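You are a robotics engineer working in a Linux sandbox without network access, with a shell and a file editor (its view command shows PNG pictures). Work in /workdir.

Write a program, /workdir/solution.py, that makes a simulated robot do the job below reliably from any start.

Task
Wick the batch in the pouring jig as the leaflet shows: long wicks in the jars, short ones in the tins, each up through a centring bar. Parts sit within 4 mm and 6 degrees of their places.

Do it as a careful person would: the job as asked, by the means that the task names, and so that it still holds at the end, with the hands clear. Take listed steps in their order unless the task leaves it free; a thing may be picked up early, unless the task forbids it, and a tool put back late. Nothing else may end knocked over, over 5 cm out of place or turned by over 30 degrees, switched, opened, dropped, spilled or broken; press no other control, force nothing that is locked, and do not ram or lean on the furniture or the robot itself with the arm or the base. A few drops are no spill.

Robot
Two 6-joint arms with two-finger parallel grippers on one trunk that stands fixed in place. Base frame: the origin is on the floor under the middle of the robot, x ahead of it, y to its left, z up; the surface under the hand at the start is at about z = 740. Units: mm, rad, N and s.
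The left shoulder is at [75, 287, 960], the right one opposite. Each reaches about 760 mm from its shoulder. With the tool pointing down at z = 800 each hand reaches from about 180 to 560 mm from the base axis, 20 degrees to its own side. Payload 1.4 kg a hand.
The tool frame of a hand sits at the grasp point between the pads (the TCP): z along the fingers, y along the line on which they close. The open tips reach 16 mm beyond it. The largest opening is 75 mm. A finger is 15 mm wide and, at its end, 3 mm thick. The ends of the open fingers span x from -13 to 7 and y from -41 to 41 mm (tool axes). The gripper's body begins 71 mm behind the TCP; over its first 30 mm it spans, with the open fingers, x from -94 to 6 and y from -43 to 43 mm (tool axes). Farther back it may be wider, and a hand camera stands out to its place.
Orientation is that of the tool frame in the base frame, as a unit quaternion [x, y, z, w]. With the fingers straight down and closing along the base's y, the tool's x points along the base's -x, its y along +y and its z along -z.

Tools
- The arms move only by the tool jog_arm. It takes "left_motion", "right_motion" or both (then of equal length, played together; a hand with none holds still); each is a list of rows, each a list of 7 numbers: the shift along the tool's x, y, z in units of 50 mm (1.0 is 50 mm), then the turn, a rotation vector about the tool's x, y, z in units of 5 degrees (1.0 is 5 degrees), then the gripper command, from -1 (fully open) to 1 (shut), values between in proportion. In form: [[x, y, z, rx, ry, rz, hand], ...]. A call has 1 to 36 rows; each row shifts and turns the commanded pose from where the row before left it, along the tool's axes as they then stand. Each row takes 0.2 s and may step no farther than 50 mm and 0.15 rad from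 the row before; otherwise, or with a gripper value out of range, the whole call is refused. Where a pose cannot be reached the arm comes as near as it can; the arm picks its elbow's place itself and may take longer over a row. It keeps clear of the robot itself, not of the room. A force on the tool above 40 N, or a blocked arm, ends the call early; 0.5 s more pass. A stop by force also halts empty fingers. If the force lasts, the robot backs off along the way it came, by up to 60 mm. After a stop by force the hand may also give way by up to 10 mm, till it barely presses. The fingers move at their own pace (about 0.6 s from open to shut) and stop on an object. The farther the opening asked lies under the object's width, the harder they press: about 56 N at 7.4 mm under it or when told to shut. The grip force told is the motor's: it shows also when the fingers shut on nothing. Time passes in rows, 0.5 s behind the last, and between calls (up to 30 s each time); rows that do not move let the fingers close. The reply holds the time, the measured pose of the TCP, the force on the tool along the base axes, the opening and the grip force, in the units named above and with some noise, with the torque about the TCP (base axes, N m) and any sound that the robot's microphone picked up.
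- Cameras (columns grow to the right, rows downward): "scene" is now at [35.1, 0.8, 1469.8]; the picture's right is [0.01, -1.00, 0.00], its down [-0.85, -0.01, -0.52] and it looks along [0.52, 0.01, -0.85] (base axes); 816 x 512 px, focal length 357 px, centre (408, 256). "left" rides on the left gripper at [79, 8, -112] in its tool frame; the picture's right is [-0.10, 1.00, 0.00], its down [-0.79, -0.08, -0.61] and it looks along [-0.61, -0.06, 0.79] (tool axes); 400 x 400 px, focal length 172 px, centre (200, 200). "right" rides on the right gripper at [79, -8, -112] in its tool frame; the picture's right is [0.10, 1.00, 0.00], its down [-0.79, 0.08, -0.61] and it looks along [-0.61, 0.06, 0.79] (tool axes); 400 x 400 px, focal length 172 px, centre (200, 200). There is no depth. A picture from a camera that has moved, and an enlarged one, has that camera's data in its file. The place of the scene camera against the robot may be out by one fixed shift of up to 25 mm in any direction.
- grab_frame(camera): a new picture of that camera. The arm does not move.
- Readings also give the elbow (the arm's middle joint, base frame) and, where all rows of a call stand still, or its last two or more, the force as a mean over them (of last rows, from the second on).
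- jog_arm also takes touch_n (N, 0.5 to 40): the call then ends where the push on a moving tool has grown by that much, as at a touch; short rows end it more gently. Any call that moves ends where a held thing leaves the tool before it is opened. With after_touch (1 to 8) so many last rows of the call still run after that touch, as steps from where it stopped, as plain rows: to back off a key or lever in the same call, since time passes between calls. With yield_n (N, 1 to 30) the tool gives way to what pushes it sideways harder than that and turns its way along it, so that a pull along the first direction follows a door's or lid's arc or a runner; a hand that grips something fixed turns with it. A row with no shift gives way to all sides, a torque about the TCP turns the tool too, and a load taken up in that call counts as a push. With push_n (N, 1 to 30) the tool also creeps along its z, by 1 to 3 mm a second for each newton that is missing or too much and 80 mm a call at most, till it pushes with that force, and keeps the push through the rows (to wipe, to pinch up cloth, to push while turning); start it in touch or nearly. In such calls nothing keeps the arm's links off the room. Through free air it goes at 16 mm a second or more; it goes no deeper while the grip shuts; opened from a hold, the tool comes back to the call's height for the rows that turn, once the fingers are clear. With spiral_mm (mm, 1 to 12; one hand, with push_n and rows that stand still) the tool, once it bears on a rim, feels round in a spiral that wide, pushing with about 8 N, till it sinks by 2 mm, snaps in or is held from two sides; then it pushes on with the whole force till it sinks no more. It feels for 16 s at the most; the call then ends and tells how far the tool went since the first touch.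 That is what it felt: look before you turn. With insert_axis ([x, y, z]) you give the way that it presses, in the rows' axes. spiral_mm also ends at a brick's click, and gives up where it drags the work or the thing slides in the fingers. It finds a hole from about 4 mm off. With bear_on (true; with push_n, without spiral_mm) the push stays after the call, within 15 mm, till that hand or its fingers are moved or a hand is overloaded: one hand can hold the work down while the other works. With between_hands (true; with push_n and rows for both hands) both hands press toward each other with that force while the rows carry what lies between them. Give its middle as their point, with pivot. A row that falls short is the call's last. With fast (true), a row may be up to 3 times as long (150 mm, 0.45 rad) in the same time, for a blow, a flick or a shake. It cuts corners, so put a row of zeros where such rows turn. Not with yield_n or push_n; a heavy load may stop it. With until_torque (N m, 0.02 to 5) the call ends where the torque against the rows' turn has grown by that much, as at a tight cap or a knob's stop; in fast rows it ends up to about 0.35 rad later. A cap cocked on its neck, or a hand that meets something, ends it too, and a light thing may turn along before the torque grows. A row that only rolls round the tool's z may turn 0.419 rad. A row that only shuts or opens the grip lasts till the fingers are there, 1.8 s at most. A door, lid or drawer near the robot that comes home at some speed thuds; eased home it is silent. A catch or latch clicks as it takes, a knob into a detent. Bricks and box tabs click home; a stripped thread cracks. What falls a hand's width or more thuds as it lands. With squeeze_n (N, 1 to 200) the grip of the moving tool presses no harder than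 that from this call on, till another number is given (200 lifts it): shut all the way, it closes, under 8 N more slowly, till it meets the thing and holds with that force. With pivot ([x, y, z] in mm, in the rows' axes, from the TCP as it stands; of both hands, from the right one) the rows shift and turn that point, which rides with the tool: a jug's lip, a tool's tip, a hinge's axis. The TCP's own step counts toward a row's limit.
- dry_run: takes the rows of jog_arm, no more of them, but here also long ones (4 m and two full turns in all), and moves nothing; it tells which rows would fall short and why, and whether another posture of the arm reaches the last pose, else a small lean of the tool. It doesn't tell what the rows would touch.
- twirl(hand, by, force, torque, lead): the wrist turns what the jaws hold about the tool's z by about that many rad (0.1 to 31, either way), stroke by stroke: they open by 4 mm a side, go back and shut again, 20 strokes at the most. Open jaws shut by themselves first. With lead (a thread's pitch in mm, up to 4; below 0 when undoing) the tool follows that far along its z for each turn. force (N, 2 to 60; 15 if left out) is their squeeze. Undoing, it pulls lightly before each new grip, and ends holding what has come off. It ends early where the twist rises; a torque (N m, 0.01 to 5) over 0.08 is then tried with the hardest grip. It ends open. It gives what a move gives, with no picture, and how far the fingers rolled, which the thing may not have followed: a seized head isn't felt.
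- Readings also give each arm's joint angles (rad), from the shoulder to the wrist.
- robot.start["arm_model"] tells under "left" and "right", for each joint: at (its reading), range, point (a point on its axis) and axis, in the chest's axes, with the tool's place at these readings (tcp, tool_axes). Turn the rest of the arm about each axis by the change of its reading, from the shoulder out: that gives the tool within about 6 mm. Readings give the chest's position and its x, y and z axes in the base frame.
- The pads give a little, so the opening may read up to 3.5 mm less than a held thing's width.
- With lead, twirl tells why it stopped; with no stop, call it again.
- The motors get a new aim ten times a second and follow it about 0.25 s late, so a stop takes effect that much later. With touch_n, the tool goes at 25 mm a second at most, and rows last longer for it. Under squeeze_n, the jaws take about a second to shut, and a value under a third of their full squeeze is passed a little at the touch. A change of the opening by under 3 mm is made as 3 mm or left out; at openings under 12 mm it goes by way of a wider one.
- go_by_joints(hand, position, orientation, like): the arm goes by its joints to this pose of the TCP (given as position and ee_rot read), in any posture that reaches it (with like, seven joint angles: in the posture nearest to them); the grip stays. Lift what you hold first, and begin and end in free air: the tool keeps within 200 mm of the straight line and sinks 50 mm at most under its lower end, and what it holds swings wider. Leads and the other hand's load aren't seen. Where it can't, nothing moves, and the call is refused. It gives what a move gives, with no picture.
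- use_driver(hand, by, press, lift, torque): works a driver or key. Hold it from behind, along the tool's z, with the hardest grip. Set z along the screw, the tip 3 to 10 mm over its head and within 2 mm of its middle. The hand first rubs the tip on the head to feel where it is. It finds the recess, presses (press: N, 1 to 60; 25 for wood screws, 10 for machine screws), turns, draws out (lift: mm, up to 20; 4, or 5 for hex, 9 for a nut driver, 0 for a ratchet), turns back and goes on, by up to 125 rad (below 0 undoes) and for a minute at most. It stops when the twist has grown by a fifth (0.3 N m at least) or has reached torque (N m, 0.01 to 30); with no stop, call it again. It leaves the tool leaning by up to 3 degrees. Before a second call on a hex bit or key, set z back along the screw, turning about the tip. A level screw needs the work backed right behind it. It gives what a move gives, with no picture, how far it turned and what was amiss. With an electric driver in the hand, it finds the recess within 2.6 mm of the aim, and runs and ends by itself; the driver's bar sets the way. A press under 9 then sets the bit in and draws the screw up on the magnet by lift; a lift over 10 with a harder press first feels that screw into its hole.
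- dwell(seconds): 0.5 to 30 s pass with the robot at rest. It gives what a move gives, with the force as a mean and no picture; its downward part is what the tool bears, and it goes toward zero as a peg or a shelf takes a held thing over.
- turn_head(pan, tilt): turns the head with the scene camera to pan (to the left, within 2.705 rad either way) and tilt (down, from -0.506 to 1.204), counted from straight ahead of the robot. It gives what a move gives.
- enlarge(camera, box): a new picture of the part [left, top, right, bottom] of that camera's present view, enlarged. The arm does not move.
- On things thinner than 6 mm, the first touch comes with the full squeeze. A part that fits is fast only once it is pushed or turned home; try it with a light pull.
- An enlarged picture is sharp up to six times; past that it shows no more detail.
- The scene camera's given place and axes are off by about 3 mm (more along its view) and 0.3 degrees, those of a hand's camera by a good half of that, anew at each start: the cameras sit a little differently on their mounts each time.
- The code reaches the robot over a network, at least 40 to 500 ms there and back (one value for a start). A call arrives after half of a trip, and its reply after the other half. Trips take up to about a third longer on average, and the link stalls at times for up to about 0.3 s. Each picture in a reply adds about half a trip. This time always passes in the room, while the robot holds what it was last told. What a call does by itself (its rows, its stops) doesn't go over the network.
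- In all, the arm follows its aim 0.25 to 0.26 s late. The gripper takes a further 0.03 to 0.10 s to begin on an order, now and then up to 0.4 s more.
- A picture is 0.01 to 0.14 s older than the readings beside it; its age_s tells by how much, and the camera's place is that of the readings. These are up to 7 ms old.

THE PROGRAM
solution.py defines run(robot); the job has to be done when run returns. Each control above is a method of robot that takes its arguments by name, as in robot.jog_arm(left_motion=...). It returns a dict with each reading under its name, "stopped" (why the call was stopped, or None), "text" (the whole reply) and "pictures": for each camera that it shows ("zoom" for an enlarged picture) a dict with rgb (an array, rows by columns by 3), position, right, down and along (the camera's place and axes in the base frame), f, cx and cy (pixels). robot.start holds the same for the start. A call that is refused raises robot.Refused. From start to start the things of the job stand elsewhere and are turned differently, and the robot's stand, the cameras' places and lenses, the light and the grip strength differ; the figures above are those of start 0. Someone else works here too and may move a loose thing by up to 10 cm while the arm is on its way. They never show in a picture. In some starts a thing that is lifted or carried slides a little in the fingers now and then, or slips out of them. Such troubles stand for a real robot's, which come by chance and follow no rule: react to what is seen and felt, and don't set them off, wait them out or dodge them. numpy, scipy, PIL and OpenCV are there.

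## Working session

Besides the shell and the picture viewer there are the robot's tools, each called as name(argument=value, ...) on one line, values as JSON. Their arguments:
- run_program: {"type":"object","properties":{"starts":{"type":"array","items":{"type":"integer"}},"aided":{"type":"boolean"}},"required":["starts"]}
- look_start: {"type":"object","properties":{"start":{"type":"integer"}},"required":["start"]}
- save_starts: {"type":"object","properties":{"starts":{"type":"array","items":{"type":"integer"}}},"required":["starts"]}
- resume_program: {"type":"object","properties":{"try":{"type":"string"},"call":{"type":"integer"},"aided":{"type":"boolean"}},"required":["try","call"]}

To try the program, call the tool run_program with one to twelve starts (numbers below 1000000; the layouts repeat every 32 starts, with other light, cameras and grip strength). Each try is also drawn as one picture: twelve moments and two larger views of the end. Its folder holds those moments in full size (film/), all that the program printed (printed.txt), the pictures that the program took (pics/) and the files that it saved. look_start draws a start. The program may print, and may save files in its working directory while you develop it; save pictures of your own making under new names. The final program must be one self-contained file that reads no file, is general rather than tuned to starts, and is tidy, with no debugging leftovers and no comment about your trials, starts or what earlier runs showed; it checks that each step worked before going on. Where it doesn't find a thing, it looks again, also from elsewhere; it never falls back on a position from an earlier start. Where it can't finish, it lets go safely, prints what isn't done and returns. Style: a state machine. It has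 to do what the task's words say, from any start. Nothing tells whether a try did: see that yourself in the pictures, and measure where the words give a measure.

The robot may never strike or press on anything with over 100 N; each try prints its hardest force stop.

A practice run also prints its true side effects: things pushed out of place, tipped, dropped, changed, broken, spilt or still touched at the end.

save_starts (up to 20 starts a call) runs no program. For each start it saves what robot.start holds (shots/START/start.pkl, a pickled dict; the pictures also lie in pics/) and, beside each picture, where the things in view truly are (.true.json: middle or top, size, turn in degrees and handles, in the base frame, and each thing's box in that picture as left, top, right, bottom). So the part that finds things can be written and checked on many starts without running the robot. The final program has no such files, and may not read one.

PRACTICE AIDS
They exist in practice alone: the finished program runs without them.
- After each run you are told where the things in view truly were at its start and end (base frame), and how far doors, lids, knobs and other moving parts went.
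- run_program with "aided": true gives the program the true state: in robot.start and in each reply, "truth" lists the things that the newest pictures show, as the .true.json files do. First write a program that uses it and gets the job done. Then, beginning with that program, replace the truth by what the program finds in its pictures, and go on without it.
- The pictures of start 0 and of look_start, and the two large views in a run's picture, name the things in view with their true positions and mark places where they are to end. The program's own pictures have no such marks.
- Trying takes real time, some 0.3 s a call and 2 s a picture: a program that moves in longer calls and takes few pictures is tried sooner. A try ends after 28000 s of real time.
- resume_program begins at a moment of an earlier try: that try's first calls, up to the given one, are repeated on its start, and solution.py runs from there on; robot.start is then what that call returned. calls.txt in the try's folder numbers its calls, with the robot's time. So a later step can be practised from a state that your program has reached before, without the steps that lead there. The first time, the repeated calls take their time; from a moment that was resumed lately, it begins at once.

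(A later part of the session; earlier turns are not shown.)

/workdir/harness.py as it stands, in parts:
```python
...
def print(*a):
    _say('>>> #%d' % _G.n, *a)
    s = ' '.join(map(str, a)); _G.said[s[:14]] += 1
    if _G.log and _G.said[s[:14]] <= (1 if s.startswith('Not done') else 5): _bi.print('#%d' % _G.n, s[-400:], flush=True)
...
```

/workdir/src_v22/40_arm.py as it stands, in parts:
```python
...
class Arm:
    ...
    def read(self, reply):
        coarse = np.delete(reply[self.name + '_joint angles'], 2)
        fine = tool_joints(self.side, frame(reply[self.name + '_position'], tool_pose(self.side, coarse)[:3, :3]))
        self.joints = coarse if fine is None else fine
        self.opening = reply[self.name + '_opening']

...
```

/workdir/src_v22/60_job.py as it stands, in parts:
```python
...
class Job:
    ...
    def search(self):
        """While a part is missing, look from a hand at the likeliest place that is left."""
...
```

View /workdir/v/m.png

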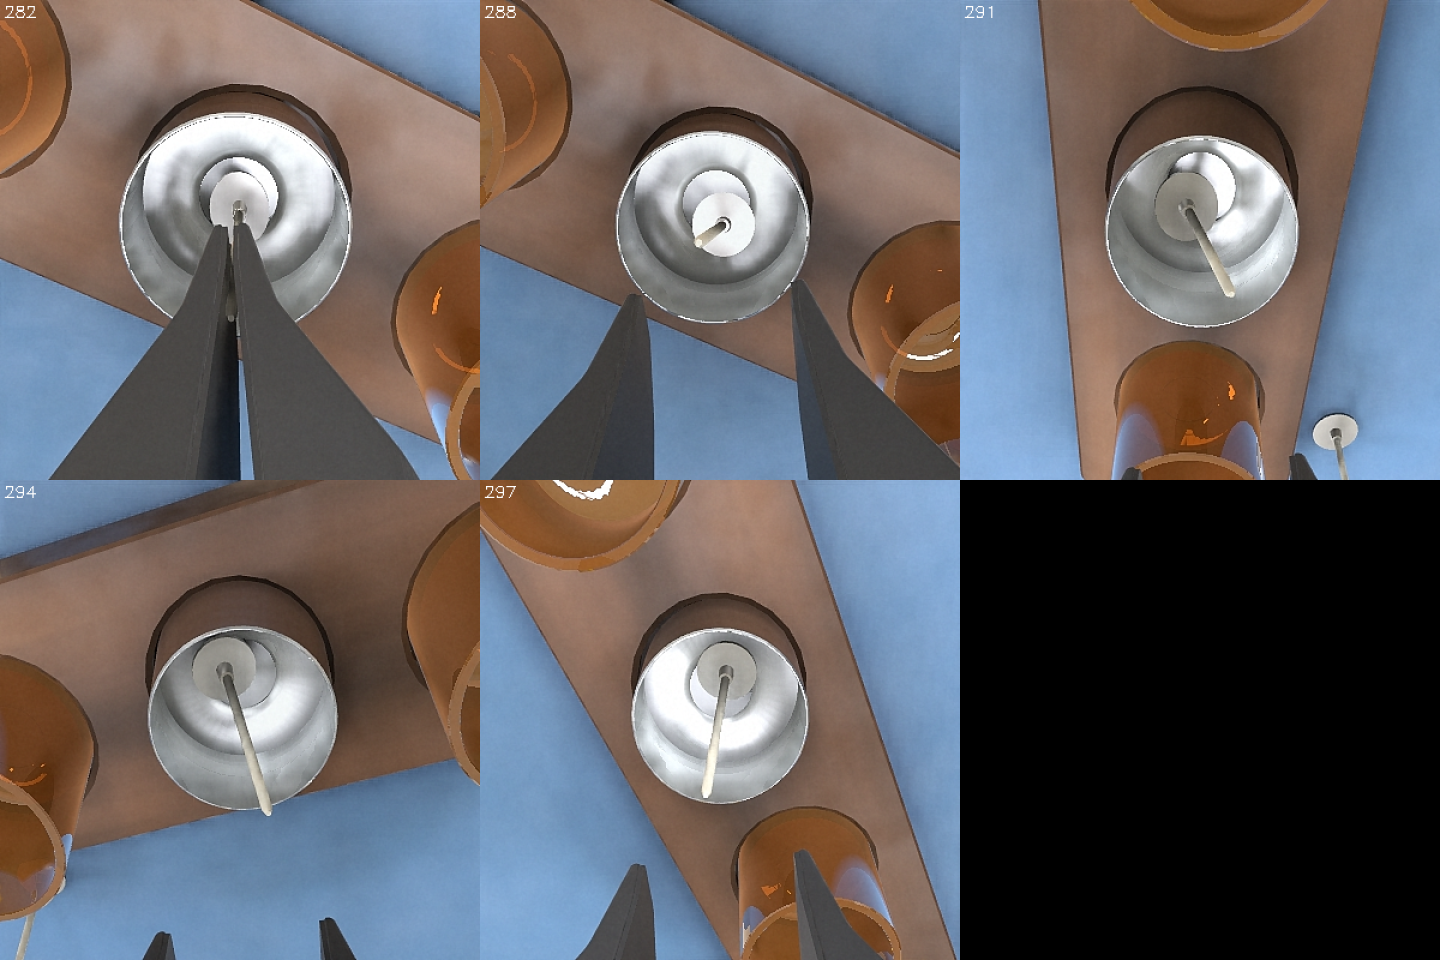

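```bash
cd /workdir; export OMP_NUM_THREADS=1 OPENBLAS_NUM_THREADS=1; cat > t56.py <<'E'
import re,glob,numpy as np,collections
np.set_printoptions(precision=1,suppress=True,linewidth=200)
rows=[]
def vec(s): return np.array(s.split(),float)
for f in sorted(glob.glob('runs/02[0-9]_*/log.txt')):
    for b in re.split(r'\n(?=#\d+ t=)',open(f).read()):
        h=b.split('\n')[0]; m=re.search(r'#(\d+) .*CHOOSE (\w+) wick .*-> (\d) (\w+) tilt (\S+)',h)
        if not m: continue
        C=re.findall(r'#(\d+) check (\w+) s=(\S+) .*off \[(.*?)\] top \[(.*?)\] fits (\S+) true-est \[(.*?)\] tilt (\d+)/(\S+)',b)
        L=re.findall(r'load \w+ s=(\S+) .*hold \[(.*?)\] axis.*true-est \[(.*?)\] tilt (\d+)/(\S+)',b); G=re.findall(r'glide \[(.*?)\]',b)
        if not C or len(L)<2: continue
        rows.append((f[5:-8],m.group(1),m.group(2),float(m.group(5)),vec(L[-1][1])-vec(L[-2][1]),vec(L[-1][2]),vec(G[-1])[:3],[(c[1][0],c[2],c[8]) for c in C],int(C[0][7]),vec(C[-1][4])))
print(len(rows),collections.Counter(len(r[7]) for r in rows))
for r in rows:
    if len(r[7])>1 or r[8]>1 or np.abs(r[4]).max()>1.2 or (np.hypot(*r[5][:2])>2 and np.hypot(*r[5][:2])<9) or r[7][0][1]=='None' or float(r[7][0][1])<0.7: print(*r)
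print('glide xy',np.percentile([np.hypot(*r[6][:2]) for r in rows],[50,75,90,97,100]))
print('top off',np.percentile([np.hypot(*r[9][:2]) for r in rows],[50,75,90,97,100]))
print('lean',np.percentile([float(r[7][-1][2]) for r in rows],[50,75,90,97,100]))
print(collections.Counter(r[3] for r in rows))
E
python t56.py
```

```text
117 Counter({1: 103, 2: 10, 4: 2, 3: 2})
021_start12 457 long -12.0 [0.  0.1 0. ] [-0.4  0.6 -0.5] [0.5 0.5 3.3] [('F', '1.0', '0.5'), ('T', '1.0', '0.7')] 0 [ 0.   1.6 -0. ]
021_start73 276 short 32.0 [ 0.3 -0.1 -0.2] [ 2.6 -2.2 -3.5] [2.2 0.5 5.7] [('T', '1.0', '0.0')] 0 [ 6.7 -1.1  0. ]
021_start74 356 long -12.0 [0. 0. 0.] [ 0.1  0.4 -0.6] [0.1 0.4 2.3] [('F', '0.99', '0.5'), ('T', '1.0', '0.1')] 0 [ 0.2  0.4 -0. ]
021_start81 194 short 0.0 [-0.2  0.2  0. ] [42.4 38.7 -0.1] [-0.6 -0.3  2.3] [('T', '0.68', '0.5')] 0 [-0.4  0.7 -0. ]
021_start81 266 long 38.0 [ 1.4  0.1 -1. ] [97.6 61.9  1.4] [-0.6  0.2  1.7] [('T', '1.0', '0.2')] 0 [-0.5 -0.7 -0. ]
021_start83 392 long 24.0 [ 0.5  0.  -0.2] [-2.  -0.3  2.5] [0.  1.5 1.3] [('T', '1.0', '0.2')] 0 [-0.4  0.8 -0. ]
021_start86 255 short -12.0 [0.2 0.1 0.1] [-0.5  0.5 -0.8] [ 0.9 -2.5  4.7] [('T', '0.61', '0.3')] 0 [ 0.8 -1.6 -0. ]
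021_start86 288 long 0.0 [ 0.1 -0.1  0. ] [-0.6  0.3  0.4] [ 0.6 -0.2  2.6] [('F', '0.96', '0.5'), ('T', '0.95', '1.0')] 0 [-1.4  0.5 -0. ]
021_start86 389 long 0.0 [-0.3  0.1  0. ] [-0.6 -2.3  4.9] [ 0.6 -0.2 -0.4] [('T', '0.96', '0.5')] 0 [ 0.9 -0.3 -0. ]
021_start91 211 short 0.0 [-0.5 -0.2  0. ] [ 0.3  0.3 -1.2] [ 1.  -0.   4.2] [('F', '0.68', '0.5'), ('T', '0.59', '0.4')] 0 [ 0.  -0.1 -0. ]
021_start92 220 short 0.0 [-0.3  0.1  0. ] [-0.7 -0.1  1. ] [0.1 0.7 2.4] [('T', '0.64', '1.1')] 0 [-0.2  1.1 -0. ]
021_start93 202 short 0.0 [-0.1 -0.2  0. ] [-0.6  0.6  0.3] [ 1.2 -0.6  2.8] [('F', '0.83', '0.3'), ('F', '0.95', '9.2'), ('F', '0.81', '0.2'), ('T', '0.88', '0.5')] 0 [ 0.2 -1.  -0. ]
021_start94 238 short 0.0 [-0.1 -0.   0. ] [-0.4  0.5  2.4] [-0.4 -0.4  1.7] [('T', '0.68', '0.3')] 0 [ 0.6  0.1 -0. ]
022_start35 210 short 0.0 [-0.1  0.1  0. ] [-0.5 -0.2  0.2] [-0.7  0.6  1.4] [('T', '0.67', '0.3')] 0 [-0.4  0.2 -0. ]
022_start35 323 long -12.0 [0. 0. 0.] [-0.3 -0.2  1.5] [1.4 0.5 2.1] [('F', '0.94', '0.1'), ('T', '0.9', '2.1')] 0 [-1.4  3.1 -0.1]
022_start49 311 long 0.0 [0.2 0.2 0. ] [-14.   17.1   0.1] [ 0.1 -0.2  2.2] [('F', '0.97', '0.1'), ('T', '0.97', '0.1')] 0 [ 0.2 -0.8 -0. ]
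022_start51 374 long 24.0 [-0.3 -0.2  0.1] [-2.3  0.7  2.5] [ 0.  -0.9  0.1] [('T', '1.0', '0.3')] 0 [ 0.1  1.1 -0. ]
022_start52 248 short -12.0 [ 0.2 -0.1  0. ] [ 0.1 -0.2  0.5] [ 1.6 -1.7  2.7] [('T', '0.69', '0.4')] 0 [ 1.4 -0.1 -0. ]
022_start53 237 short 0.0 [ 0.  -0.1  0. ] [ 0.1 -0.7  0.6] [0.7 1.3 1.7] [('T', '0.54', '0.1')] 0 [ 0.8  0.8 -0. ]
022_start53 307 long 0.0 [0.2 0.  0. ] [0.3 1.2 1.4] [1.6 0.8 2.2] [('F', '0.91', '0.5'), ('F', '0.97', '0.5'), ('T', '0.94', '0.4')] 0 [ 0.8 -0.1 -0. ]
022_start56 263 short 24.0 [ 0.3  0.  -0.1] [0.3 0.9 1.4] [ 1.  -0.1  0.7] [('F', '0.9', '0.1'), ('T', '0.83', '0.2')] 0 [ 1.1  0.7 -0. ]
022_start56 438 long 0.0 [0.2 0.  0. ] [-0.2  1.5  1.4] [ 0.8 -0.   1.4] [('F', '1.0', '0.4'), ('T', '0.93', '0.4')] 0 [ 0.9 -0.2 -0. ]
022_start58 254 short -12.0 [3.6 0.7 0.8] [-2.6 -0.1 -0.3] [ 1.5 -2.2  4.5] [('F', '0.44', '0.9'), ('F', '0.19', '0.1'), ('F', '0.9', '10.0'), ('T', '0.64', '1.4')] 12 [ 1.6  0.5 -0. ]
022_start58 297 long 0.0 [ 0.2 -0.2  0. ] [-0.7  0.7  0.2] [1.1 0.1 2.8] [('F', '0.98', '0.4'), ('T', '0.86', '0.1')] 0 [ 0.4  0.8 -0. ]
022_start58 336 long 0.0 [ 0.2 -0.1  0. ] [-0.3  0.2  0.4] [-1.3 -0.5  0.9] [('F', '1.0', '0.2'), ('T', '0.96', '0.3')] 0 [-1.  -0.4 -0. ]
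022_start61 309 long -12.0 [-0.1  0.   0. ] [-0.7  0.2  2.2] [-0.8 -0.6 -0. ] [('F', '0.97', '0.5'), ('F', '0.93', '0.5'), ('T', '1.0', '0.1')] 0 [-0.9  0.2 -0. ]
glide xy [1.2 1.7 2.2 2.7 3.4]
top off [0.9 1.4 1.7 3.5 6.8]
lean [0.3 0.4 0.6 1.8 2.1]
Counter({0.0: 86, -12.0: 15, 24.0: 12, 32.0: 3, 38.0: 1})
```

```bash
cd /workdir && ls && wc -l src/*.py && cat src/60_job.py
```

```text
build.sh
c1.py
c2.py
c3.py
c4.py
c5.py
c6.py
c7.py
core.py
dev.py
e.py
e1.py
e2.py
e3.py
e4.py
ed.py
harness.py
kin.py
kin0.py
layouts.pkl
lib0.py
mklay.py
mont.py
mos.py
pics
pics.py
plansim.py
probe.py
probe_reach.py
reg.pkl
reg.py
resnap.log
resnap.py
runs
scal.pkl
settle.npy
shots
show.sh
sol19.py
sol20.py
solution.py
src
src_v14b
src_v15
src_v19
src_v20
src_v20b
src_v21
src_v22
start0
t1.py
t10.py
t11.py
t12.py
t13.py
t14.py
t15.py
t16.py
t17.py
t18.py
t19.py
t2.py
t20.py
t21.py
t22.py
t23.py
t24.py
t25.py
t26.py
t27.py
t28.py
t29.py
t3.py
t30.py
t31.py
t32.py
t33.py
t34.py
t35.py
t36.py
t37.py
t38.py
t39.py
t4.py
t40.py
t41.py
t42.py
t43.py
t44.py
t45.py
t46.py
t47.py
t48.py
t49.py
t5.py
t50.py
t51.py
t52.py
t53.py
t54.py
t55.py
t56.py
t6.py
t7.py
t8.py
t9.py
util.py
v
vis0.py
wicks.pkl
  195 src/10_geometry.py
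  350 src/20_vision.py
  341 src/30_find.py
  329 src/40_arm.py
  193 src/50_plan.py
  579 src/60_job.py
 1987 total
# --------------------------------------------------------------------------------------
# The job
# --------------------------------------------------------------------------------------

STEPS = ((TIN, (1, 3)), (JAR, (0, 2, 4)), (SHORT_WICK, (1, 3)), (LONG_WICK, (0, 2, 4)),
         (BAR, (1, 3)), (BAR, (0, 2, 4)))
HIGH = TABLE + 155
THREAD_AIMS = (-0.5, -3.0, 2.2, -0.5, -5.0)
SEAT_AIMS = 1.1 * np.array([[0, 0, 0], [1, 0, 0], [-1, 0, 0], [0, 1, 0], [0, -1, 0]])
MOST_PICKS, MOST_SETBACKS, MOST_SEARCHES = 40, 12, 60


def layer(kind):
    """Where in a pocket's stack a part of this kind comes."""
    return 0 if kind in VESSELS else 1 if kind in WICKS else 2


def width(kind, by_ends):
    return 2 * (HALF[BAR][not by_ends] if kind == BAR else GIRTH[kind])


def in_fingers(kind, tool, pose):
    """Covariances of a step of a held part: as it was gripped, roughly so, and after sliding in the fingers."""
    lever = np.cross(np.eye(3), pose[:3, 3] - tool[:3, 3]).T
    to_step = np.block([[np.eye(3), lever], [np.zeros((3, 3)), np.eye(3)]]) @ np.kron(np.eye(2), tool[:3, :3])
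    firm = spread(0.3, 0.4, 0.1, 0.7, 1.0, 0) if kind in WICKS else spread(0.6, 0.6, 0.4, 0.7, 1.0, 1.0)
    return (to_step @ firm @ to_step.T, 5 * to_step @ firm @ to_step.T,
            to_step @ spread(2, 0.8, 2, 2, 7, 2) @ to_step.T + spread(0, 0, 5, 0, 0, 0))


def sits_well(part, seat):
    """Whether the part is in its seat, with something to spare. A wick is centred later by its bar."""
    off = np.linalg.norm(part.middle - seat.middle)
    askew = abs(wrap(heading(part.pose) - heading(seat.pose), np.pi)) * (part.kind == BAR)
    if part.kind in WICKS:
        return lean(part.pose) < np.radians(9)
    return off < 3.0 and max(lean(part.pose), askew) < np.radians(4.5)


class State(enum.Enum):
    (SURVEY, CALIBRATE, SEARCH, EXAMINE, CHOOSE, APPROACH, GRASP, CARRY, THREAD, SET_DOWN, CHECK, REVIEW,
     FINISH, DONE) = range(14)


class Job:
    """The state machine. Each state does its part, checks it and names the next state."""

    def __init__(self, robot):
        self.robot, self.plate = robot, np.zeros(3)
        self.arms = [Arm(robot, name, self.plate) for name in ('left', 'right')]
        self.jig, self.loose, self.stacks, self.astray = None, [], [[] for _ in range(5)], {}
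        self.head_fix, self.head_view, self.failed = frame(), None, []
        self.around = self.cloth = self.cells = self.doubt = None
        self.calibrated, self.unreviewed = False, list(range(5))
        self.picks = self.setbacks = self.searches = self.tries = 0
        self.arm = self.part = self.take = self.put = self.target = self.pocket = self.hold = self.firm_hold = None

    def run(self):
        state = State.SURVEY
        while state is not State.DONE:
            try:
                state = getattr(self, state.name.lower())()
            except self.robot.Refused as refusal:
                state = State.DONE if state is State.FINISH else self.setback(f'a call was refused: {refusal}')
        for kind, pockets in STEPS:
            for pocket in self.lacking(kind, pockets):
                print(f'Not done: pocket {pocket + 1} has no {kind} in place')

    # What is known of the table

    @property
    def things(self):
        return [self.jig, *self.loose, *itertools.chain(*self.stacks)]

    @property
    def stack(self):
        return [] if self.pocket is None else self.stacks[self.pocket]

    @property
    def wick(self):
        """The wick that the part in hand is to be threaded on."""
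        return self.stack[1] if self.part.kind == BAR and self.stack else None

    def obstacles(self, *apart_from, also=()):
        return Obstacles([thing for thing in [*self.things, *also] if thing not in apart_from],
                         np.vstack([self.around, PLATE + self.plate, SHOULDERS + self.plate]), self.failed)

    def seat(self, kind, pocket):
        """The part as it should end in this pocket."""
        vessel = TIN if pocket % 2 else JAR
        height = SEAT + (0, FLOOR, HEIGHT[vessel] - LUG)[layer(kind)]
        return Thing(kind, self.jig.pose @ frame([0, PITCH * (2 - pocket), height]))

    def seats(self, last):
        """All parts as they should end, up to those of this kind."""
        return [self.seat(kind, pocket) for kind, pockets in STEPS for pocket in pockets if layer(kind) <= layer(last)]

    def cornered(self):
        """The loose parts that are much easier to take now than when the jig has been filled."""
        for part in self.loose:
            if part not in self.astray and footprint_gap(part, self.jig) < 100:
                sooner = [other for other in self.loose if layer(other.kind) < layer(part.kind)]
                later = least_cost(grasps(part, self.arms, self.obstacles(part, *sooner, also=self.seats(part.kind))))
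                if later > 2 * DETOUR and later > least_cost(grasps(part, self.arms, self.obstacles(part))) + 1.5 * DETOUR:
                    yield part

    def missing(self, kind):
        return COUNT[kind] - sum(thing.kind == kind for thing in self.things)

    def take_note(self, parts):
        """Add those of these parts to the loose ones that are still missing and have room to stand."""
        for part in parts:
            if self.missing(part.kind) > 0 and all(footprint_gap(part, other) > -3 for other in self.things):
                self.loose.append(part)

    def take_note_of_toppled(self, view):
        """Once parts have been handled, one that is missing may have fallen over."""
        for kind in (*VESSELS, *WICKS):
            if self.picks and self.missing(kind):
                self.take_note(find_toppled(view, kind, self.things, self.around))

    def lacking(self, kind, pockets):
        return [pocket for pocket in pockets if len(self.stacks[pocket]) <= layer(kind)]

    def next_step(self):
        """The kind of part that the leaflet asks for next, and the pockets that still lack it."""
        for kind, pockets in STEPS:
            if self.lacking(kind, pockets):
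                return kind, self.lacking(kind, pockets)
        return None, []

    # Looking

    def turn_head(self, pan):
        self.robot.turn_head(pan=float(pan), tilt=1.0)
        self.head_view = View([self.robot.grab_frame(camera='scene')['pictures']['scene']])
        self.head_view.tone -= colour_cast(self.head_view)

    def seek_jig(self):
        """Look round for the jig and face it squarely. Gives the view that shows it, if any."""
        for pan in (0.0, 0.7, -0.7):
            self.turn_head(pan)
            guess = guess_jig(self.head_view)
            if guess is not None:
                self.turn_head(heading(guess.pose))
                view = self.look_from_head(guess)
                given, self.jig = view.pose, find_jig(view)
                if self.jig is not None:
                    self.head_fix = view.pose @ inverse(given)
                    self.plate[0] = plate_shift(self.head_view, self.head_fix)
                    for arm in self.arms:
                        arm.base[0] = self.plate[0]
                    return view
        return None

    def look_from_head(self, jig, columns=3, rows=2):
        """A view of the table round the jig from the head, pasted from enlarged tiles."""
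        pixels = self.head_view.project(carry(jig.pose, grid([-260, 310], [-520, 500], [0, 100])))
        low, high = np.maximum(pixels.min(0), 0), np.minimum(pixels.max(0), self.head_view.grain.shape[::-1])
        size = (high - low - 6) / (columns, rows)
        tiles = [self.robot.enlarge(camera='scene', box=np.r_[corner, corner + size + 6].tolist())['pictures']['zoom']
                 for corner in low + size * grid(range(columns), range(rows))]
        view = View(tiles)
        view.pose = self.head_fix @ view.pose
        view.screen(frame(self.plate), PLATE_FACES)
        view.tone -= colour_cast(view)
        return view

    def watch_part(self, close=True):
        """Look at the part from the hand. False if it or one of its neighbours has been moved."""
        part, before = self.part, self.part.position
        view = self.arm.look(carry(part.pose, skin(part.kind)))
        if close and sighting(view, part, self.things) is None:
            return True
        belief = spread(2, 2, 2, 3, 3, 3 * (part.kind == BAR)) if part in self.astray else on_table(part, 3)
        return (self.arm.locate(view, self.things, {part: belief}) and np.linalg.norm(part.position - before) < 9
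                and (sighting(view, part, self.things) or 0.0) > (0.55 if close else 0.4)
                and not any(gone(view, thing, self.things) for thing in self.loose))

    def watch_load(self, *also):
        """Look from the hand: where it is, and how the part sits in it. False if the part is lost."""
        arm, part = self.arm, self.part
        part.pose = arm.pose @ self.hold
        view = arm.look(np.vstack([carry(thing.pose, skin(thing.kind)) for thing in (part, *also)]))
        arm.locate(view, self.things, screens=[part])
        part.pose = arm.pose @ self.firm_hold
        if refit(view, part, self.things, *in_fingers(part.kind, arm.pose, part.pose)):
            self.firm_hold = inverse(arm.pose) @ part.pose
        self.hold = inverse(arm.pose) @ part.pose
        return self.gripping()

    def watch_placed(self):
        """Look from the hand at the part that it has set down. False if the part doesn't show there."""
        arm, part = self.arm, self.part
        part.pose = self.target.pose
        view = arm.look(carry(part.pose, skin(part.kind)))
        arm.locate(view, self.things, screens=[part])
        if self.pocket is None:
            refit(view, part, self.things, on_table(part, 2), on_table(part, 8))
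        elif part.kind in WICKS:
            return find_tip(view, part, self.things)
        else:
            yaw = 3 * (part.kind == BAR)
            refit(view, part, self.things, spread(1, 1, 1, 1, 1, yaw), spread(4, 4, 4, 6, 6, 2 * yaw))
        return sighted(view, part, self.things)

    def threaded(self, view):
        """Whether the view shows the wick, if there is one, coming up through the part."""
        if not self.wick:
            return True
        wick = Thing(self.wick.kind, frame(self.wick.position, swing(UP, unit(self.part.top - self.wick.position))))
        top, others = HEIGHT[wick.kind], [thing for thing in [*self.things, self.part] if thing is not self.wick]
        self.tip_note = stem_share(view, wick, others, top - 22, top - 4, 2.5)
        if (self.tip_note or 0.0) < 0.75:
            return False
        self.wick.pose = wick.pose
        return True

    def vantages(self, arm, point, short=0.0):
        """Poses of the hand over this point or a little short of it, with its camera at different sides."""
        now = heading(arm.pose @ frame(rotation=DOWN))
        for side in np.radians([70, -70, 140, -140, 30, -30]):
            place = np.r_[point[:2], HIGH] - short * turn('z', now + side)[:, 0]
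            poses = (frame(place, hand_axes(now + side, tilt)) for tilt in np.radians([0, 12, 24, 36, 50]))
            yield from itertools.islice((pose for pose in poses if arm.leeway(pose) > 0.05), 1)

    def in_sight(self, eye, points):
        hidden = [thing.hides(eye, points, hollow=False) for thing in self.things]
        return ~np.any([*hidden, blocked(eye - self.plate, points - self.plate, PLATE_FACES)], 0)

    def doubts(self, view):
        """Points of the table round the jig, each with how likely the view has missed a part there."""
        cells = carry(self.jig.pose, grid(np.arange(-260, 311, 15), np.arange(-520, 501, 15), [1]))
        cells = cells[self.in_sight(self.jig.position + 1e5 * UP, cells)]
        doubt = 1 + 40 * np.mean([~self.in_sight(view.eye, cells + side) for side in 8 * compass(4)], 0)
        if self.part is not None:
            doubt += 60 * (np.hypot(*(cells - self.part.position)[:, :2].T) < 130)
        return cells, doubt

    # Moving

    def park(self, arm):
        if arm.aim is not None and not arm.parked:
            arm.travel(arm.pose_at(PARKED), HIGH, 45)
        if arm.aim is None or not arm.parked:
            arm.go_by_joints(PARKED)

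    def bring(self, arm, goal):
        """Take one hand high over the goal, with the other out of its way."""
        for other in self.arms:
            if other is not arm:
                self.park(other)
        if not arm.travel(goal, HIGH, 45):
            return False
        arm.renew_aim()
        return True

    def bring_camera(self, point, short, merit):
        """Take that hand near the point whose camera can get the place of most merit."""
        looks = [(arm, pose) for arm in self.arms for pose in self.vantages(arm, point, short)]
        if not looks:
            return False
        merits = [-pose[2, 2] * merit(carry(pose, arm.mount[:3, 3])) for arm, pose in looks]
        self.arm, pose = looks[np.argmax(merits)]
        self.arm.set_opening(WIDEST)
        return self.bring(self.arm, pose)

    def grasp_now(self):
        """The chosen grasp, on the part as it is now believed to stand."""
        azimuth = self.take.azimuth
        if self.part.kind == BAR:
            azimuth += wrap(heading(self.part.pose) - azimuth, np.pi / 2)
        return grasp_pose(self.part, azimuth, self.take.style)

    def gripping(self):
        wanted = width(self.part.kind, self.take.style.by_ends)
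        return max(wanted - 4, 0.7) < self.arm.opening < wanted + 2.5

    def entry(self):
        """How high over its place the part is when it is about to enter it."""
        if self.pocket is None:
            return 0.0
        below = self.stack[-1] if self.stack else self.jig
        return below.top[2] - self.target.position[2] - LUG * (self.part.kind == BAR)

    def put_now(self, rise=0.0, at=None):
        """The tool's pose that has the part, as it sits in the hand, squarely over its place."""
        axes = grasp_pose(self.target, self.put.azimuth, self.put.style)[:3, :3]
< truncated lines 408-417 >
...l, self.hold[:3, 3])[2] > -slack

    def poise(self, rise, across=0.7, at=None):
        """Bring the part to rest at this height over its place, with a look shortly before."""
        return (self.lower(rise + 3.5, 8, 10, at) and self.watch_load(self.target)
                and self.arm.settle(self.put_now(rise, at), self.hold[:3, 3], across, 1.8))

    # When a step fails

    def setback(self, reason):
        """Start again from a look at the whole table; a part in hand is dealt with first."""
        if self.hold is not None and self.gripping() and self.tries < len(THREAD_AIMS) + 3:
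            return self.try_again(reason)
        self.setbacks += 1
        state = State.SURVEY
        if self.hold is not None:
            reason = reason if self.gripping() else f'the {self.part.kind} has left the fingers'
            if np.hypot(*((self.arm.pose @ self.hold)[:2, 3] - self.target.position[:2])) < 15:
                state = State.CHECK
            self.let_go(self.take.opening)
        print('Setback:', reason)
        return state if self.setbacks < MOST_SETBACKS else State.FINISH

    def miss(self, reason):
        """A setback before the part is in hand: it is to be found anew, and taken another way."""
        self.failed.append(self.grasp_now())
        self.loose.remove(self.part)
        state = self.setback(reason)
        if self.part in self.astray and state is State.SURVEY:
            self.pocket = self.astray.pop(self.part)
            self.target, state = self.seat(self.part.kind, self.pocket), State.CHECK
        return state

    def try_again(self, reason):
        """Bring the part in hand to its place anew, and after some tries to a free place instead."""
        print('Trying again:', reason)
        self.tries += 1
        if self.tries == len(THREAD_AIMS):
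            self.put_aside()
        return State.CARRY

    def put_aside(self):
        key = (self.arm.name, self.take.style)
        stops = [stop for stop in stopovers(self.part, self.cloth, [self.arm], self.obstacles()) if key in stop.grasps]
        if stops:
            stop = min(stops, key=lambda stop: stop.cost + stop.grasps[key].cost)
            self.target, self.put, self.pocket = stop.place, stop.grasps[key], None

    def let_go(self, opening):
        self.hold, self.part.pinched = None, False
        self.arm.work_fingers(opening)

    # States

    def survey(self):
        """Look over the table from the head. Parts that it cannot see stay where they were known to be."""
        for arm in self.arms:
            self.park(arm)
        view = self.seek_jig() if self.jig is None else self.look_from_head(self.jig)
        if view is None:
            return self.setback('the jig is not in view')
        known, self.loose = self.loose, list(self.astray)
        self.take_note(find_parts(view, self.things))
        self.take_note(part for part in known if not gone(view, part, self.things))
        self.take_note_of_toppled(view)
        self.cells, self.doubt = self.doubts(view)
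        if self.calibrated:
            return State.SEARCH
        self.around, self.cloth = surroundings(view, self.things, heading(self.jig.pose))
        return State.CALIBRATE

    def calibrate(self):
        """Let each hand see the jig from a few sides, to learn where it really is."""
        able = []
        for arm in self.arms:
            for back, aside, azimuth, tilt in ((50, 70, -20, 0), (70, 20, -50, 28), (30, 120, 15, 22), (60, 60, -75, 5)):
                pose = arm.within_reach(self.jig.pose @ frame([-back, arm.side * aside, HIGH + 25 - TABLE],
                                                              hand_axes(*np.radians([arm.side * azimuth, tilt]))))
                if arm.leeway(pose) > 0.05 and self.bring(arm, pose):
                    view = arm.look(carry(arm.pose, grid([0], [-50, 50], [-20, 20])))
                    if arm.mount is arm.given_mount:
                        arm.centre_camera(view)
                    able += [arm] * arm.locate(view, self.things)
            self.park(arm)
        if not able:
            return self.setback('no hand sees the jig')
        self.arms, self.calibrated = [arm for arm in self.arms if arm in able], True
        return State.SEARCH

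    def search(self):
        """While a part is missing, look from a hand at the likeliest place that is left."""
        if not (any(map(self.missing, COUNT)) and self.doubt.any() and self.searches < MOST_SEARCHES):
            return State.EXAMINE
        self.searches += 1
        group = max(cKDTree(self.cells).query_ball_point(self.cells, 75), key=lambda group: self.doubt[group].sum())
        cells, doubt = self.cells[group], self.doubt[group]
        self.doubt[group] //= 8
        if self.bring_camera(np.average(cells, 0, doubt), 25, lambda eye: doubt @ self.in_sight(eye, cells)):
            view = self.arm.look(cells)
            self.arm.locate(view, self.things)
            self.take_note(find_parts(view, self.things))
            self.take_note_of_toppled(view)
            slanting = np.hypot(*(self.cells - view.eye)[:, :2].T) > 60
            self.doubt[slanting & view.sharp(self.cells) & view.shows(self.cells, self.things)] = 0
        return State.SEARCH

    def examine(self):
        """Look along each vessel that lies on its side, to tell its mouth from its foot."""
        for part in [part for part in self.loose if part.toppled and part.kind in VESSELS]:
            def end_on(eye):
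                facing = unit(eye - part.middle) @ part.pose[:3, 2]
                end = part.middle + np.sign(facing) * (HEIGHT[part.kind] / 2 + 3) * part.pose[:3, 2]
                return abs(facing) * self.in_sight(eye, end + 20 * np.outer([-1, 0, 1], UP)).mean()

            if self.bring_camera(part.middle, 120, end_on):
                view = self.arm.look(carry(part.pose, skin(part.kind)))
                self.arm.locate(view, self.things, {part: on_table(part, 3)})
                find_mouth(view, part, self.things)
        return State.CHOOSE

    def choose(self):
        """Pick the next part, its pocket and the grasp; by way of a free place if that is safer."""
        kind, pockets = self.next_step()
        if kind is None:
            return State.REVIEW
        if self.picks == MOST_PICKS:
            return State.FINISH
        parts = [part for part in self.loose if part.kind == kind]
        for part in itertools.islice(self.cornered(), 1):
            parts = [part]
        for part, pocket in self.astray.items():
            kind, parts, pockets = part.kind, [part], [pocket]
        if not parts:
            return self.setback(f'no {kind} is in view')
        takes = {part: grasps(part, self.arms, self.obstacles(part)) for part in parts}
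        puts = {pocket: grasps(self.seat(kind, pocket), self.arms,
                               self.obstacles(*self.astray, *self.stacks[pocket] * (kind == BAR)), True)
                for pocket in pockets if parts[0].kind == kind}
        best, self.part, self.pocket = np.inf, parts[0], None
        if puts:
            ways = [[pair_up(takes[part], puts[pocket]) for pocket in pockets] for part in parts]
            costs = np.array([[way[0] for way in row] for row in ways])
            row, column = min(zip(*linear_sum_assignment(np.minimum(costs, 30))), key=lambda cell: costs[cell])
            self.part, self.pocket, self.target = parts[row], pockets[column], self.seat(kind, pockets[column])
            best, self.take, self.put = ways[row][column]
        onward = puts.get(self.pocket)
        if best > DETOUR + least_cost(takes[self.part]) + (least_cost(onward) if onward else 0):
            later = self.obstacles(self.part, also=[] if onward else self.seats(self.part.kind))
            for stop in stopovers(self.part, self.cloth, self.arms, later):
                cost, take, put = pair_up(takes[self.part], stop.grasps)
                cost += stop.cost + (pair_up(stop.upright_grasps, onward)[0] if onward else least_cost(stop.upright_grasps))
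                if cost < best:
                    best, self.take, self.put, self.target, self.pocket = cost, take, put, stop.place, None
        if not np.isfinite(best):
            return self.setback(f'no hand can take the {self.part.kind}')
        self.arm, self.picks = self.take.arm, self.picks + 1
        return State.APPROACH

    def approach(self):
        arm = self.arm
        arm.set_opening(self.take.opening)
        if not self.bring(arm, self.grasp_now()):
            return self.miss('the arm was stopped on its way')
        if not (self.watch_part(close=False) and arm.glide(hover_pose(self.part, self.grasp_now()), 25)
                and self.watch_part()):
            return self.miss(f'the {self.part.kind} or a thing near it is not where it was')
        return State.GRASP

    def grasp(self):
        arm, part, take = self.arm, self.part, self.take
        room = min(take.gap, (take.opening - width(part.kind, take.style.by_ends)) / 2)
        across, pinch = np.clip(room / 4, 0.6, 1.5), 8 * UP
        over = shifted(hover_pose(part, self.grasp_now()), -12 * UP)
        if not (arm.glide(over, 10) and arm.settle(over, pinch, across, 3)
                and arm.glide(self.grasp_now(), 10, learn=False) and self.watch_part()
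                and arm.settle(self.grasp_now(), pinch, 1.5)):
            return self.miss(f'the {part.kind} is not between the fingers')
        arm.work_fingers(0, 10.0 if part.kind in WICKS else 25.0)
        hold = inverse(arm.pose) @ part.pose
        hold[1, 3] -= carry(hold, (inverse(part.pose) @ arm.pose)[2, 3] * UP)[1]
        if not self.gripping():
            self.let_go(take.opening)
            return self.miss(f'the fingers missed the {part.kind}')
        self.loose.remove(part)
        self.astray.pop(part, None)
        self.hold, self.firm_hold, self.tries, part.pinched = hold, hold, 0, True
        return State.CARRY

    def carry(self):
        """Lift the part and bring it over its place; a bar stops aside, to leave the wick in view."""
        arm, part = self.arm, self.part
        overhang = PLATE_EDGE + self.plate[0] + 12 - carry(arm.pose @ self.hold, skin(part.kind))[:, 0].min()
        if not (arm.glide(shifted(arm.pose, [np.clip(overhang, 0, 25), 0, 25]), 10) and self.watch_load()):
            return self.setback(f'the {part.kind} did not come up')
        obstacles, load = self.obstacles(), faces(carry(self.hold, skin(part.kind)))
        opening, goal = round(arm.opening), self.put_now(self.entry() + 15)
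        if self.wick:
            along = self.jig.pose[:3, 1]
            goal = shifted(goal, 28 * along * (-1 if along @ (goal @ arm.mount - goal)[:3, 3] > 0 else 1))
        height, lowest = HIGH + HEIGHT[part.kind], max(arm.pose[2, 3], goal[2, 3], TABLE) + 25 * part.toppled
        while height > lowest and all(
                obstacles.near(pose[:3, 3]).gap(pose, opening, load) > 15 for pose in arm.route(goal, height - 8, 12)):
            height -= 8
        arrived = arm.travel(goal, height, 25)
        if arrived and self.tries % 2:
            arm.renew_aim()
        if not (arrived and self.watch_load(self.target)):
            return self.setback('the arm was stopped on its way')
        if self.wick:
            return State.THREAD
        if self.stack and not self.poise(self.entry() + 4, 2.0):
            return self.setback(f'the {part.kind} is not over its place')
        return State.SET_DOWN

    def thread(self):
        """Bring the bar's hole down over the wick's tip. Each new try aims a little nearer or farther."""
        arm, wick = self.arm, self.wick
        seen = Thing(wick.kind, wick.pose)
        found = find_tip(arm.view, seen, [thing for thing in self.things if thing is not wick] + [self.part])
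        self.tip_note = found, seen.top - wick.top
        if found:
            wick.pose = seen.pose
        sight = unit((wick.top - (self.put_now() @ arm.mount)[:3, 3]) * [1, 1, 0])
        aim, entry = wick.top + THREAD_AIMS[self.tries % len(THREAD_AIMS)] * sight, self.entry()
        if not self.poise(entry + 4, at=aim):
            return self.setback('the bar is not over the wick')
        if not (self.lower(entry - 5, 3.5, 3, aim) and self.lower(entry - 12, 6, 4, aim)):
            return self.setback('the bar did not go over the wick')
        return State.SET_DOWN

    def set_down(self):
        """Let the part down the last bit. If it catches on a rim, lift it clear and aim a little aside."""
        arm, part = self.arm, self.part
        clear = LUG + 1 if self.wick else 5 if self.stack else self.entry() + 4
        for aim in carry(self.target.pose, SEAT_AIMS[:3] if part.kind == BAR else SEAT_AIMS):
            if not self.poise(clear, at=aim):
                return self.setback(f'the {part.kind} was caught on its way down')
            if self.lower(-2.0, 9 if part.kind in WICKS else 5.7, 3, aim):
                self.let_go(self.put.opening)
                arm.glide(hover_pose(max([self.target, *self.stack], key=lambda thing: thing.top[2]), arm.pose), 10)
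                return State.CHECK
        return self.setback(f'the {part.kind} did not come down into its place')

    def check(self):
        """See that the part is where it should be, from other sides if need be."""
        arm, part, seen = self.arm, self.part, None
        for pose in [None, *itertools.islice(self.vantages(arm, self.target.position), 3)]:
            if (pose is None or arm.travel(pose, HIGH, 45)) and self.watch_placed():
                seen = part.pose
                if self.pocket is None or sits_well(part, self.target) and self.threaded(arm.view):
                    (self.loose if self.pocket is None else self.stack).append(part)
                    return State.CHOOSE
        if seen is None:
            return self.setback(f'the {part.kind} does not show at its place')
        print(f'Trying again: the {part.kind} sits badly')
        part.pose, self.astray[part] = seen, self.pocket
        self.loose.append(part)
        return State.CHOOSE

    def review(self):
        """With the hands clear, see from the head that the bars still sit well; a hand checks any that may not."""
        for arm in self.arms:
            self.park(arm)
        view = self.look_from_head(self.jig)
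        while self.unreviewed:
            self.pocket = self.unreviewed.pop()
            self.part, self.target = self.stack.pop(), self.seat(BAR, self.pocket)
            refit(view, self.part, self.things, spread(2, 2, 1, 1, 1, 3))
            if not (sighted(view, self.part, self.things) and sits_well(self.part, self.target)):
                self.bring_camera(self.target.position, 0, lambda eye: 1)
                return State.CHECK
            self.stack.append(self.part)
        return State.FINISH

    def finish(self):
        for arm in self.arms:
            self.park(arm)
        return State.DONE


def run(robot):
    Job(robot).run()
```

```bash
cd /workdir && sed -n 252,275p src/60_job.py && cat src/10_geometry.py
```

```text
                self.park(other)
        if not arm.travel(goal, HIGH, 45):
            return False
        arm.renew_aim()
        return True

    def bring_camera(self, point, short, merit):
        """Take that hand near the point whose camera can get the place of most merit."""
        looks = [(arm, pose) for arm in self.arms for pose in self.vantages(arm, point, short)]
        if not looks:
            return False
        merits = [-pose[2, 2] * merit(carry(pose, arm.mount[:3, 3])) for arm, pose in looks]
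        self.arm, pose = looks[np.argmax(merits)]
        self.arm.set_opening(WIDEST)
        return self.bring(self.arm, pose)

    def grasp_now(self):
        """The chosen grasp, on the part as it is now believed to stand."""
        azimuth = self.take.azimuth
        if self.part.kind == BAR:
            azimuth += wrap(heading(self.part.pose) - azimuth, np.pi / 2)
        return grasp_pose(self.part, azimuth, self.take.style)

    def gripping(self):
"""Wick a batch of candles in the pouring jig.

Tins go into pockets 2 and 4 and jars into 1, 3 and 5; then come the short wicks, the long
wicks, and the centring bars, first on the tins and then on the jars.

The head camera finds the things. Each hand camera then fits edge models of the jig and the
parts, which tells where the hand really is and how a part sits in it. Units: mm and rad.
"""
import collections
import contextlib
import enum
import functools
import itertools

import cv2
import numpy as np
from scipy.optimize import linear_sum_assignment
from scipy.spatial import ConvexHull, cKDTree
from scipy.spatial.transform import Rotation

# --------------------------------------------------------------------------------------
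# The things of the job. Each has its origin in the middle of its foot, with z up.
# --------------------------------------------------------------------------------------

TABLE = 740.0
JIG, JAR, TIN, LONG_WICK, SHORT_WICK, BAR = 'jig', 'jar', 'tin', 'long wick', 'short wick', 'bar'
FINGERS = 'fingers'
VESSELS = (JAR, TIN)
WICKS = (LONG_WICK, SHORT_WICK)
COUNT = {JAR: 3, TIN: 2, LONG_WICK: 3, SHORT_WICK: 2, BAR: 5}
HEIGHT = {JIG: 20.5, JAR: 68.0, TIN: 40.0, LONG_WICK: 98.0, SHORT_WICK: 70.0, BAR: 16.0}
HALF = {JIG: (45.0, 205.0), BAR: (35.0, 10.0)}
PITCH, POCKET_RADIUS, POCKET_MOUTH = 80.0, 27.6, 29.5
VESSEL_RADIUS, DISC_RADIUS, STEM_RADIUS = 27.0, 10.0, 1.6
FOOT = {JAR: VESSEL_RADIUS, TIN: VESSEL_RADIUS, LONG_WICK: DISC_RADIUS, SHORT_WICK: DISC_RADIUS}
GIRTH = {JAR: VESSEL_RADIUS, TIN: VESSEL_RADIUS, LONG_WICK: STEM_RADIUS, SHORT_WICK: STEM_RADIUS}
SEAT, FLOOR, LUG = 12.5, 5.2, 6.0
PLATE_EDGE, PLATE_TOP = 164.5, 850.0
UP = np.array([0.0, 0.0, 1.0])


def turn(axis, angle):
    """The rotation about the axis 'x', 'y' or 'z'."""
    c, s = np.cos(angle), np.sin(angle)
    i, j = {'x': (1, 2), 'y': (2, 0), 'z': (0, 1)}[axis]
    matrix = np.eye(3)
    matrix[i, i], matrix[i, j], matrix[j, i], matrix[j, j] = c, -s, s, c
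    return matrix


def frame(position=(0, 0, 0), rotation=None):
    pose = np.eye(4)
    pose[:3, 3] = position
    if rotation is not None:
        pose[:3, :3] = rotation
    return pose


def inverse(pose):
    return frame(-pose[:3, 3] @ pose[:3, :3], pose[:3, :3].T)


def carry(pose, points):
    return np.asarray(points, float) @ pose[:3, :3].T + pose[:3, 3]


def nudge(pose, step):
    """The pose shifted by step[:3] and turned about its own origin by step[3:]."""
    spin = cv2.Rodrigues(np.asarray(step[3:], float))[0]
    return frame(pose[:3, 3] + step[:3], spin @ pose[:3, :3])


def step_between(start, end):
    """The step that nudges one pose into the other."""
    spin = Rotation.from_matrix(end[:3, :3] @ start[:3, :3].T)
    return np.r_[end[:3, 3] - start[:3, 3], spin.as_rotvec()]


def shifted(pose, shift):
    return frame(pose[:3, 3] + shift, pose[:3, :3])


def raised(pose, height):
    """The pose, lifted to this height if it is lower."""
    return shifted(pose, max(height - pose[2, 3], 0) * UP)


def swing(start, end):
    """The least rotation that takes one unit vector to the other."""
    axis = np.cross(start, end)
    return cv2.Rodrigues(unit(axis) * np.arctan2(np.linalg.norm(axis), start @ end))[0]


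def lean(pose):
    return np.arccos(np.clip(pose[2, 2], -1, 1))


def heading(pose):
    return np.arctan2(pose[1, 0], pose[0, 0])


def wrap(angle, period=2 * np.pi):
    return (angle + period / 2) % period - period / 2


def unit(vectors):
    return vectors / (np.linalg.norm(vectors, axis=-1, keepdims=True) + 1e-12)


def grid(*axes):
    return np.stack(np.meshgrid(*axes, indexing='ij'), -1).reshape(-1, len(axes)).astype(float)


def compass(count):
    """Level unit vectors, evenly spread."""
    angle = (np.arange(count) + 0.5) * 2 * np.pi / count
    return np.stack([np.cos(angle), np.sin(angle), np.zeros(count)], 1)


def faces(corners):
    """The planes (normal, offset) of the convex solid round these corners."""
    return np.unique(ConvexHull(corners).equations.round(4), axis=0)


def blocked(eye, points, planes):
    """Which points a convex solid hides from the eye."""
    at_eye = planes[:, :3] @ eye + planes[:, 3]
    slope = (points - eye) @ planes[:, :3].T
    cut = -at_eye / np.where(np.abs(slope) < 1e-9, 1e-9, slope)
    enter = np.where(slope < 0, cut, 0.0).max(1)
    leave = np.where(slope >= 0, cut, 1.0).min(1)
    return enter < leave


@functools.lru_cache(None)
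def solid(kind):
    """A convex stand-in for the thing, for what it hides."""
    top = HEIGHT[kind]
    if kind in HALF:
        (x, y), bottom = HALF[kind], LUG if kind == BAR else 0.0
        return faces(grid([-x - 0.5, x + 0.5], [-y - 0.5, y + 0.5], [bottom, top - 0.1]))
    rim = compass(16) * (GIRTH[kind] + 1.0)
    return faces(np.vstack([rim, rim + top * UP]))


class Thing:
    """The jig or a part, where it is believed to be."""

    def __init__(self, kind, pose):
        self.kind, self.pose, self.pinched = kind, pose, False

    def hides(self, eye, points, hollow=True):
        """Which points the thing hides from the eye. Vessels and pockets can be looked into."""
        back, top = inverse(self.pose), HEIGHT[self.kind]
        eye, points = carry(back, eye), carry(back, points)
        hidden = blocked(eye, points, solid(self.kind))
        if hollow and self.kind in (JIG, *VESSELS) and eye[2] > top:
            mouth = eye + (points - eye) * (eye[2] - top) / np.maximum(eye[2] - points[:, 2:], 1)
            middle = np.round(points / PITCH) * [0, PITCH * (self.kind == JIG), 0]
            hidden &= np.max([np.hypot(*(at - middle)[:, :2].T) for at in (mouth, points)], 0) > VESSEL_RADIUS - 4
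        return hidden

    @property
    def position(self):
        return self.pose[:3, 3]

    @property
    def top(self):
        return carry(self.pose, HEIGHT[self.kind] * UP)

    @property
    def middle(self):
        return (self.position + self.top) / 2

    @property
    def toppled(self):
        return self.pose[2, 2] < 0.5

    @property
    def bearing(self):
        """The direction in which the top lies from the foot."""
        return np.arctan2(self.pose[1, 2], self.pose[0, 2])


def standing(kind, xy, yaw=0.0):
    return Thing(kind, frame([xy[0], xy[1], TABLE], turn('z', yaw)))


def lying(kind, xy, bearing):
    """A vessel or a wick on its side, with its middle over this place."""
    dip = np.arcsin((FOOT[kind] - GIRTH[kind]) / HEIGHT[kind])
    axes = turn('z', bearing) @ turn('y', np.pi / 2 + dip)
    return Thing(kind, frame(np.r_[xy[:2] - HEIGHT[kind] / 2 * axes[:2, 2], TABLE + FOOT[kind]], axes))
```

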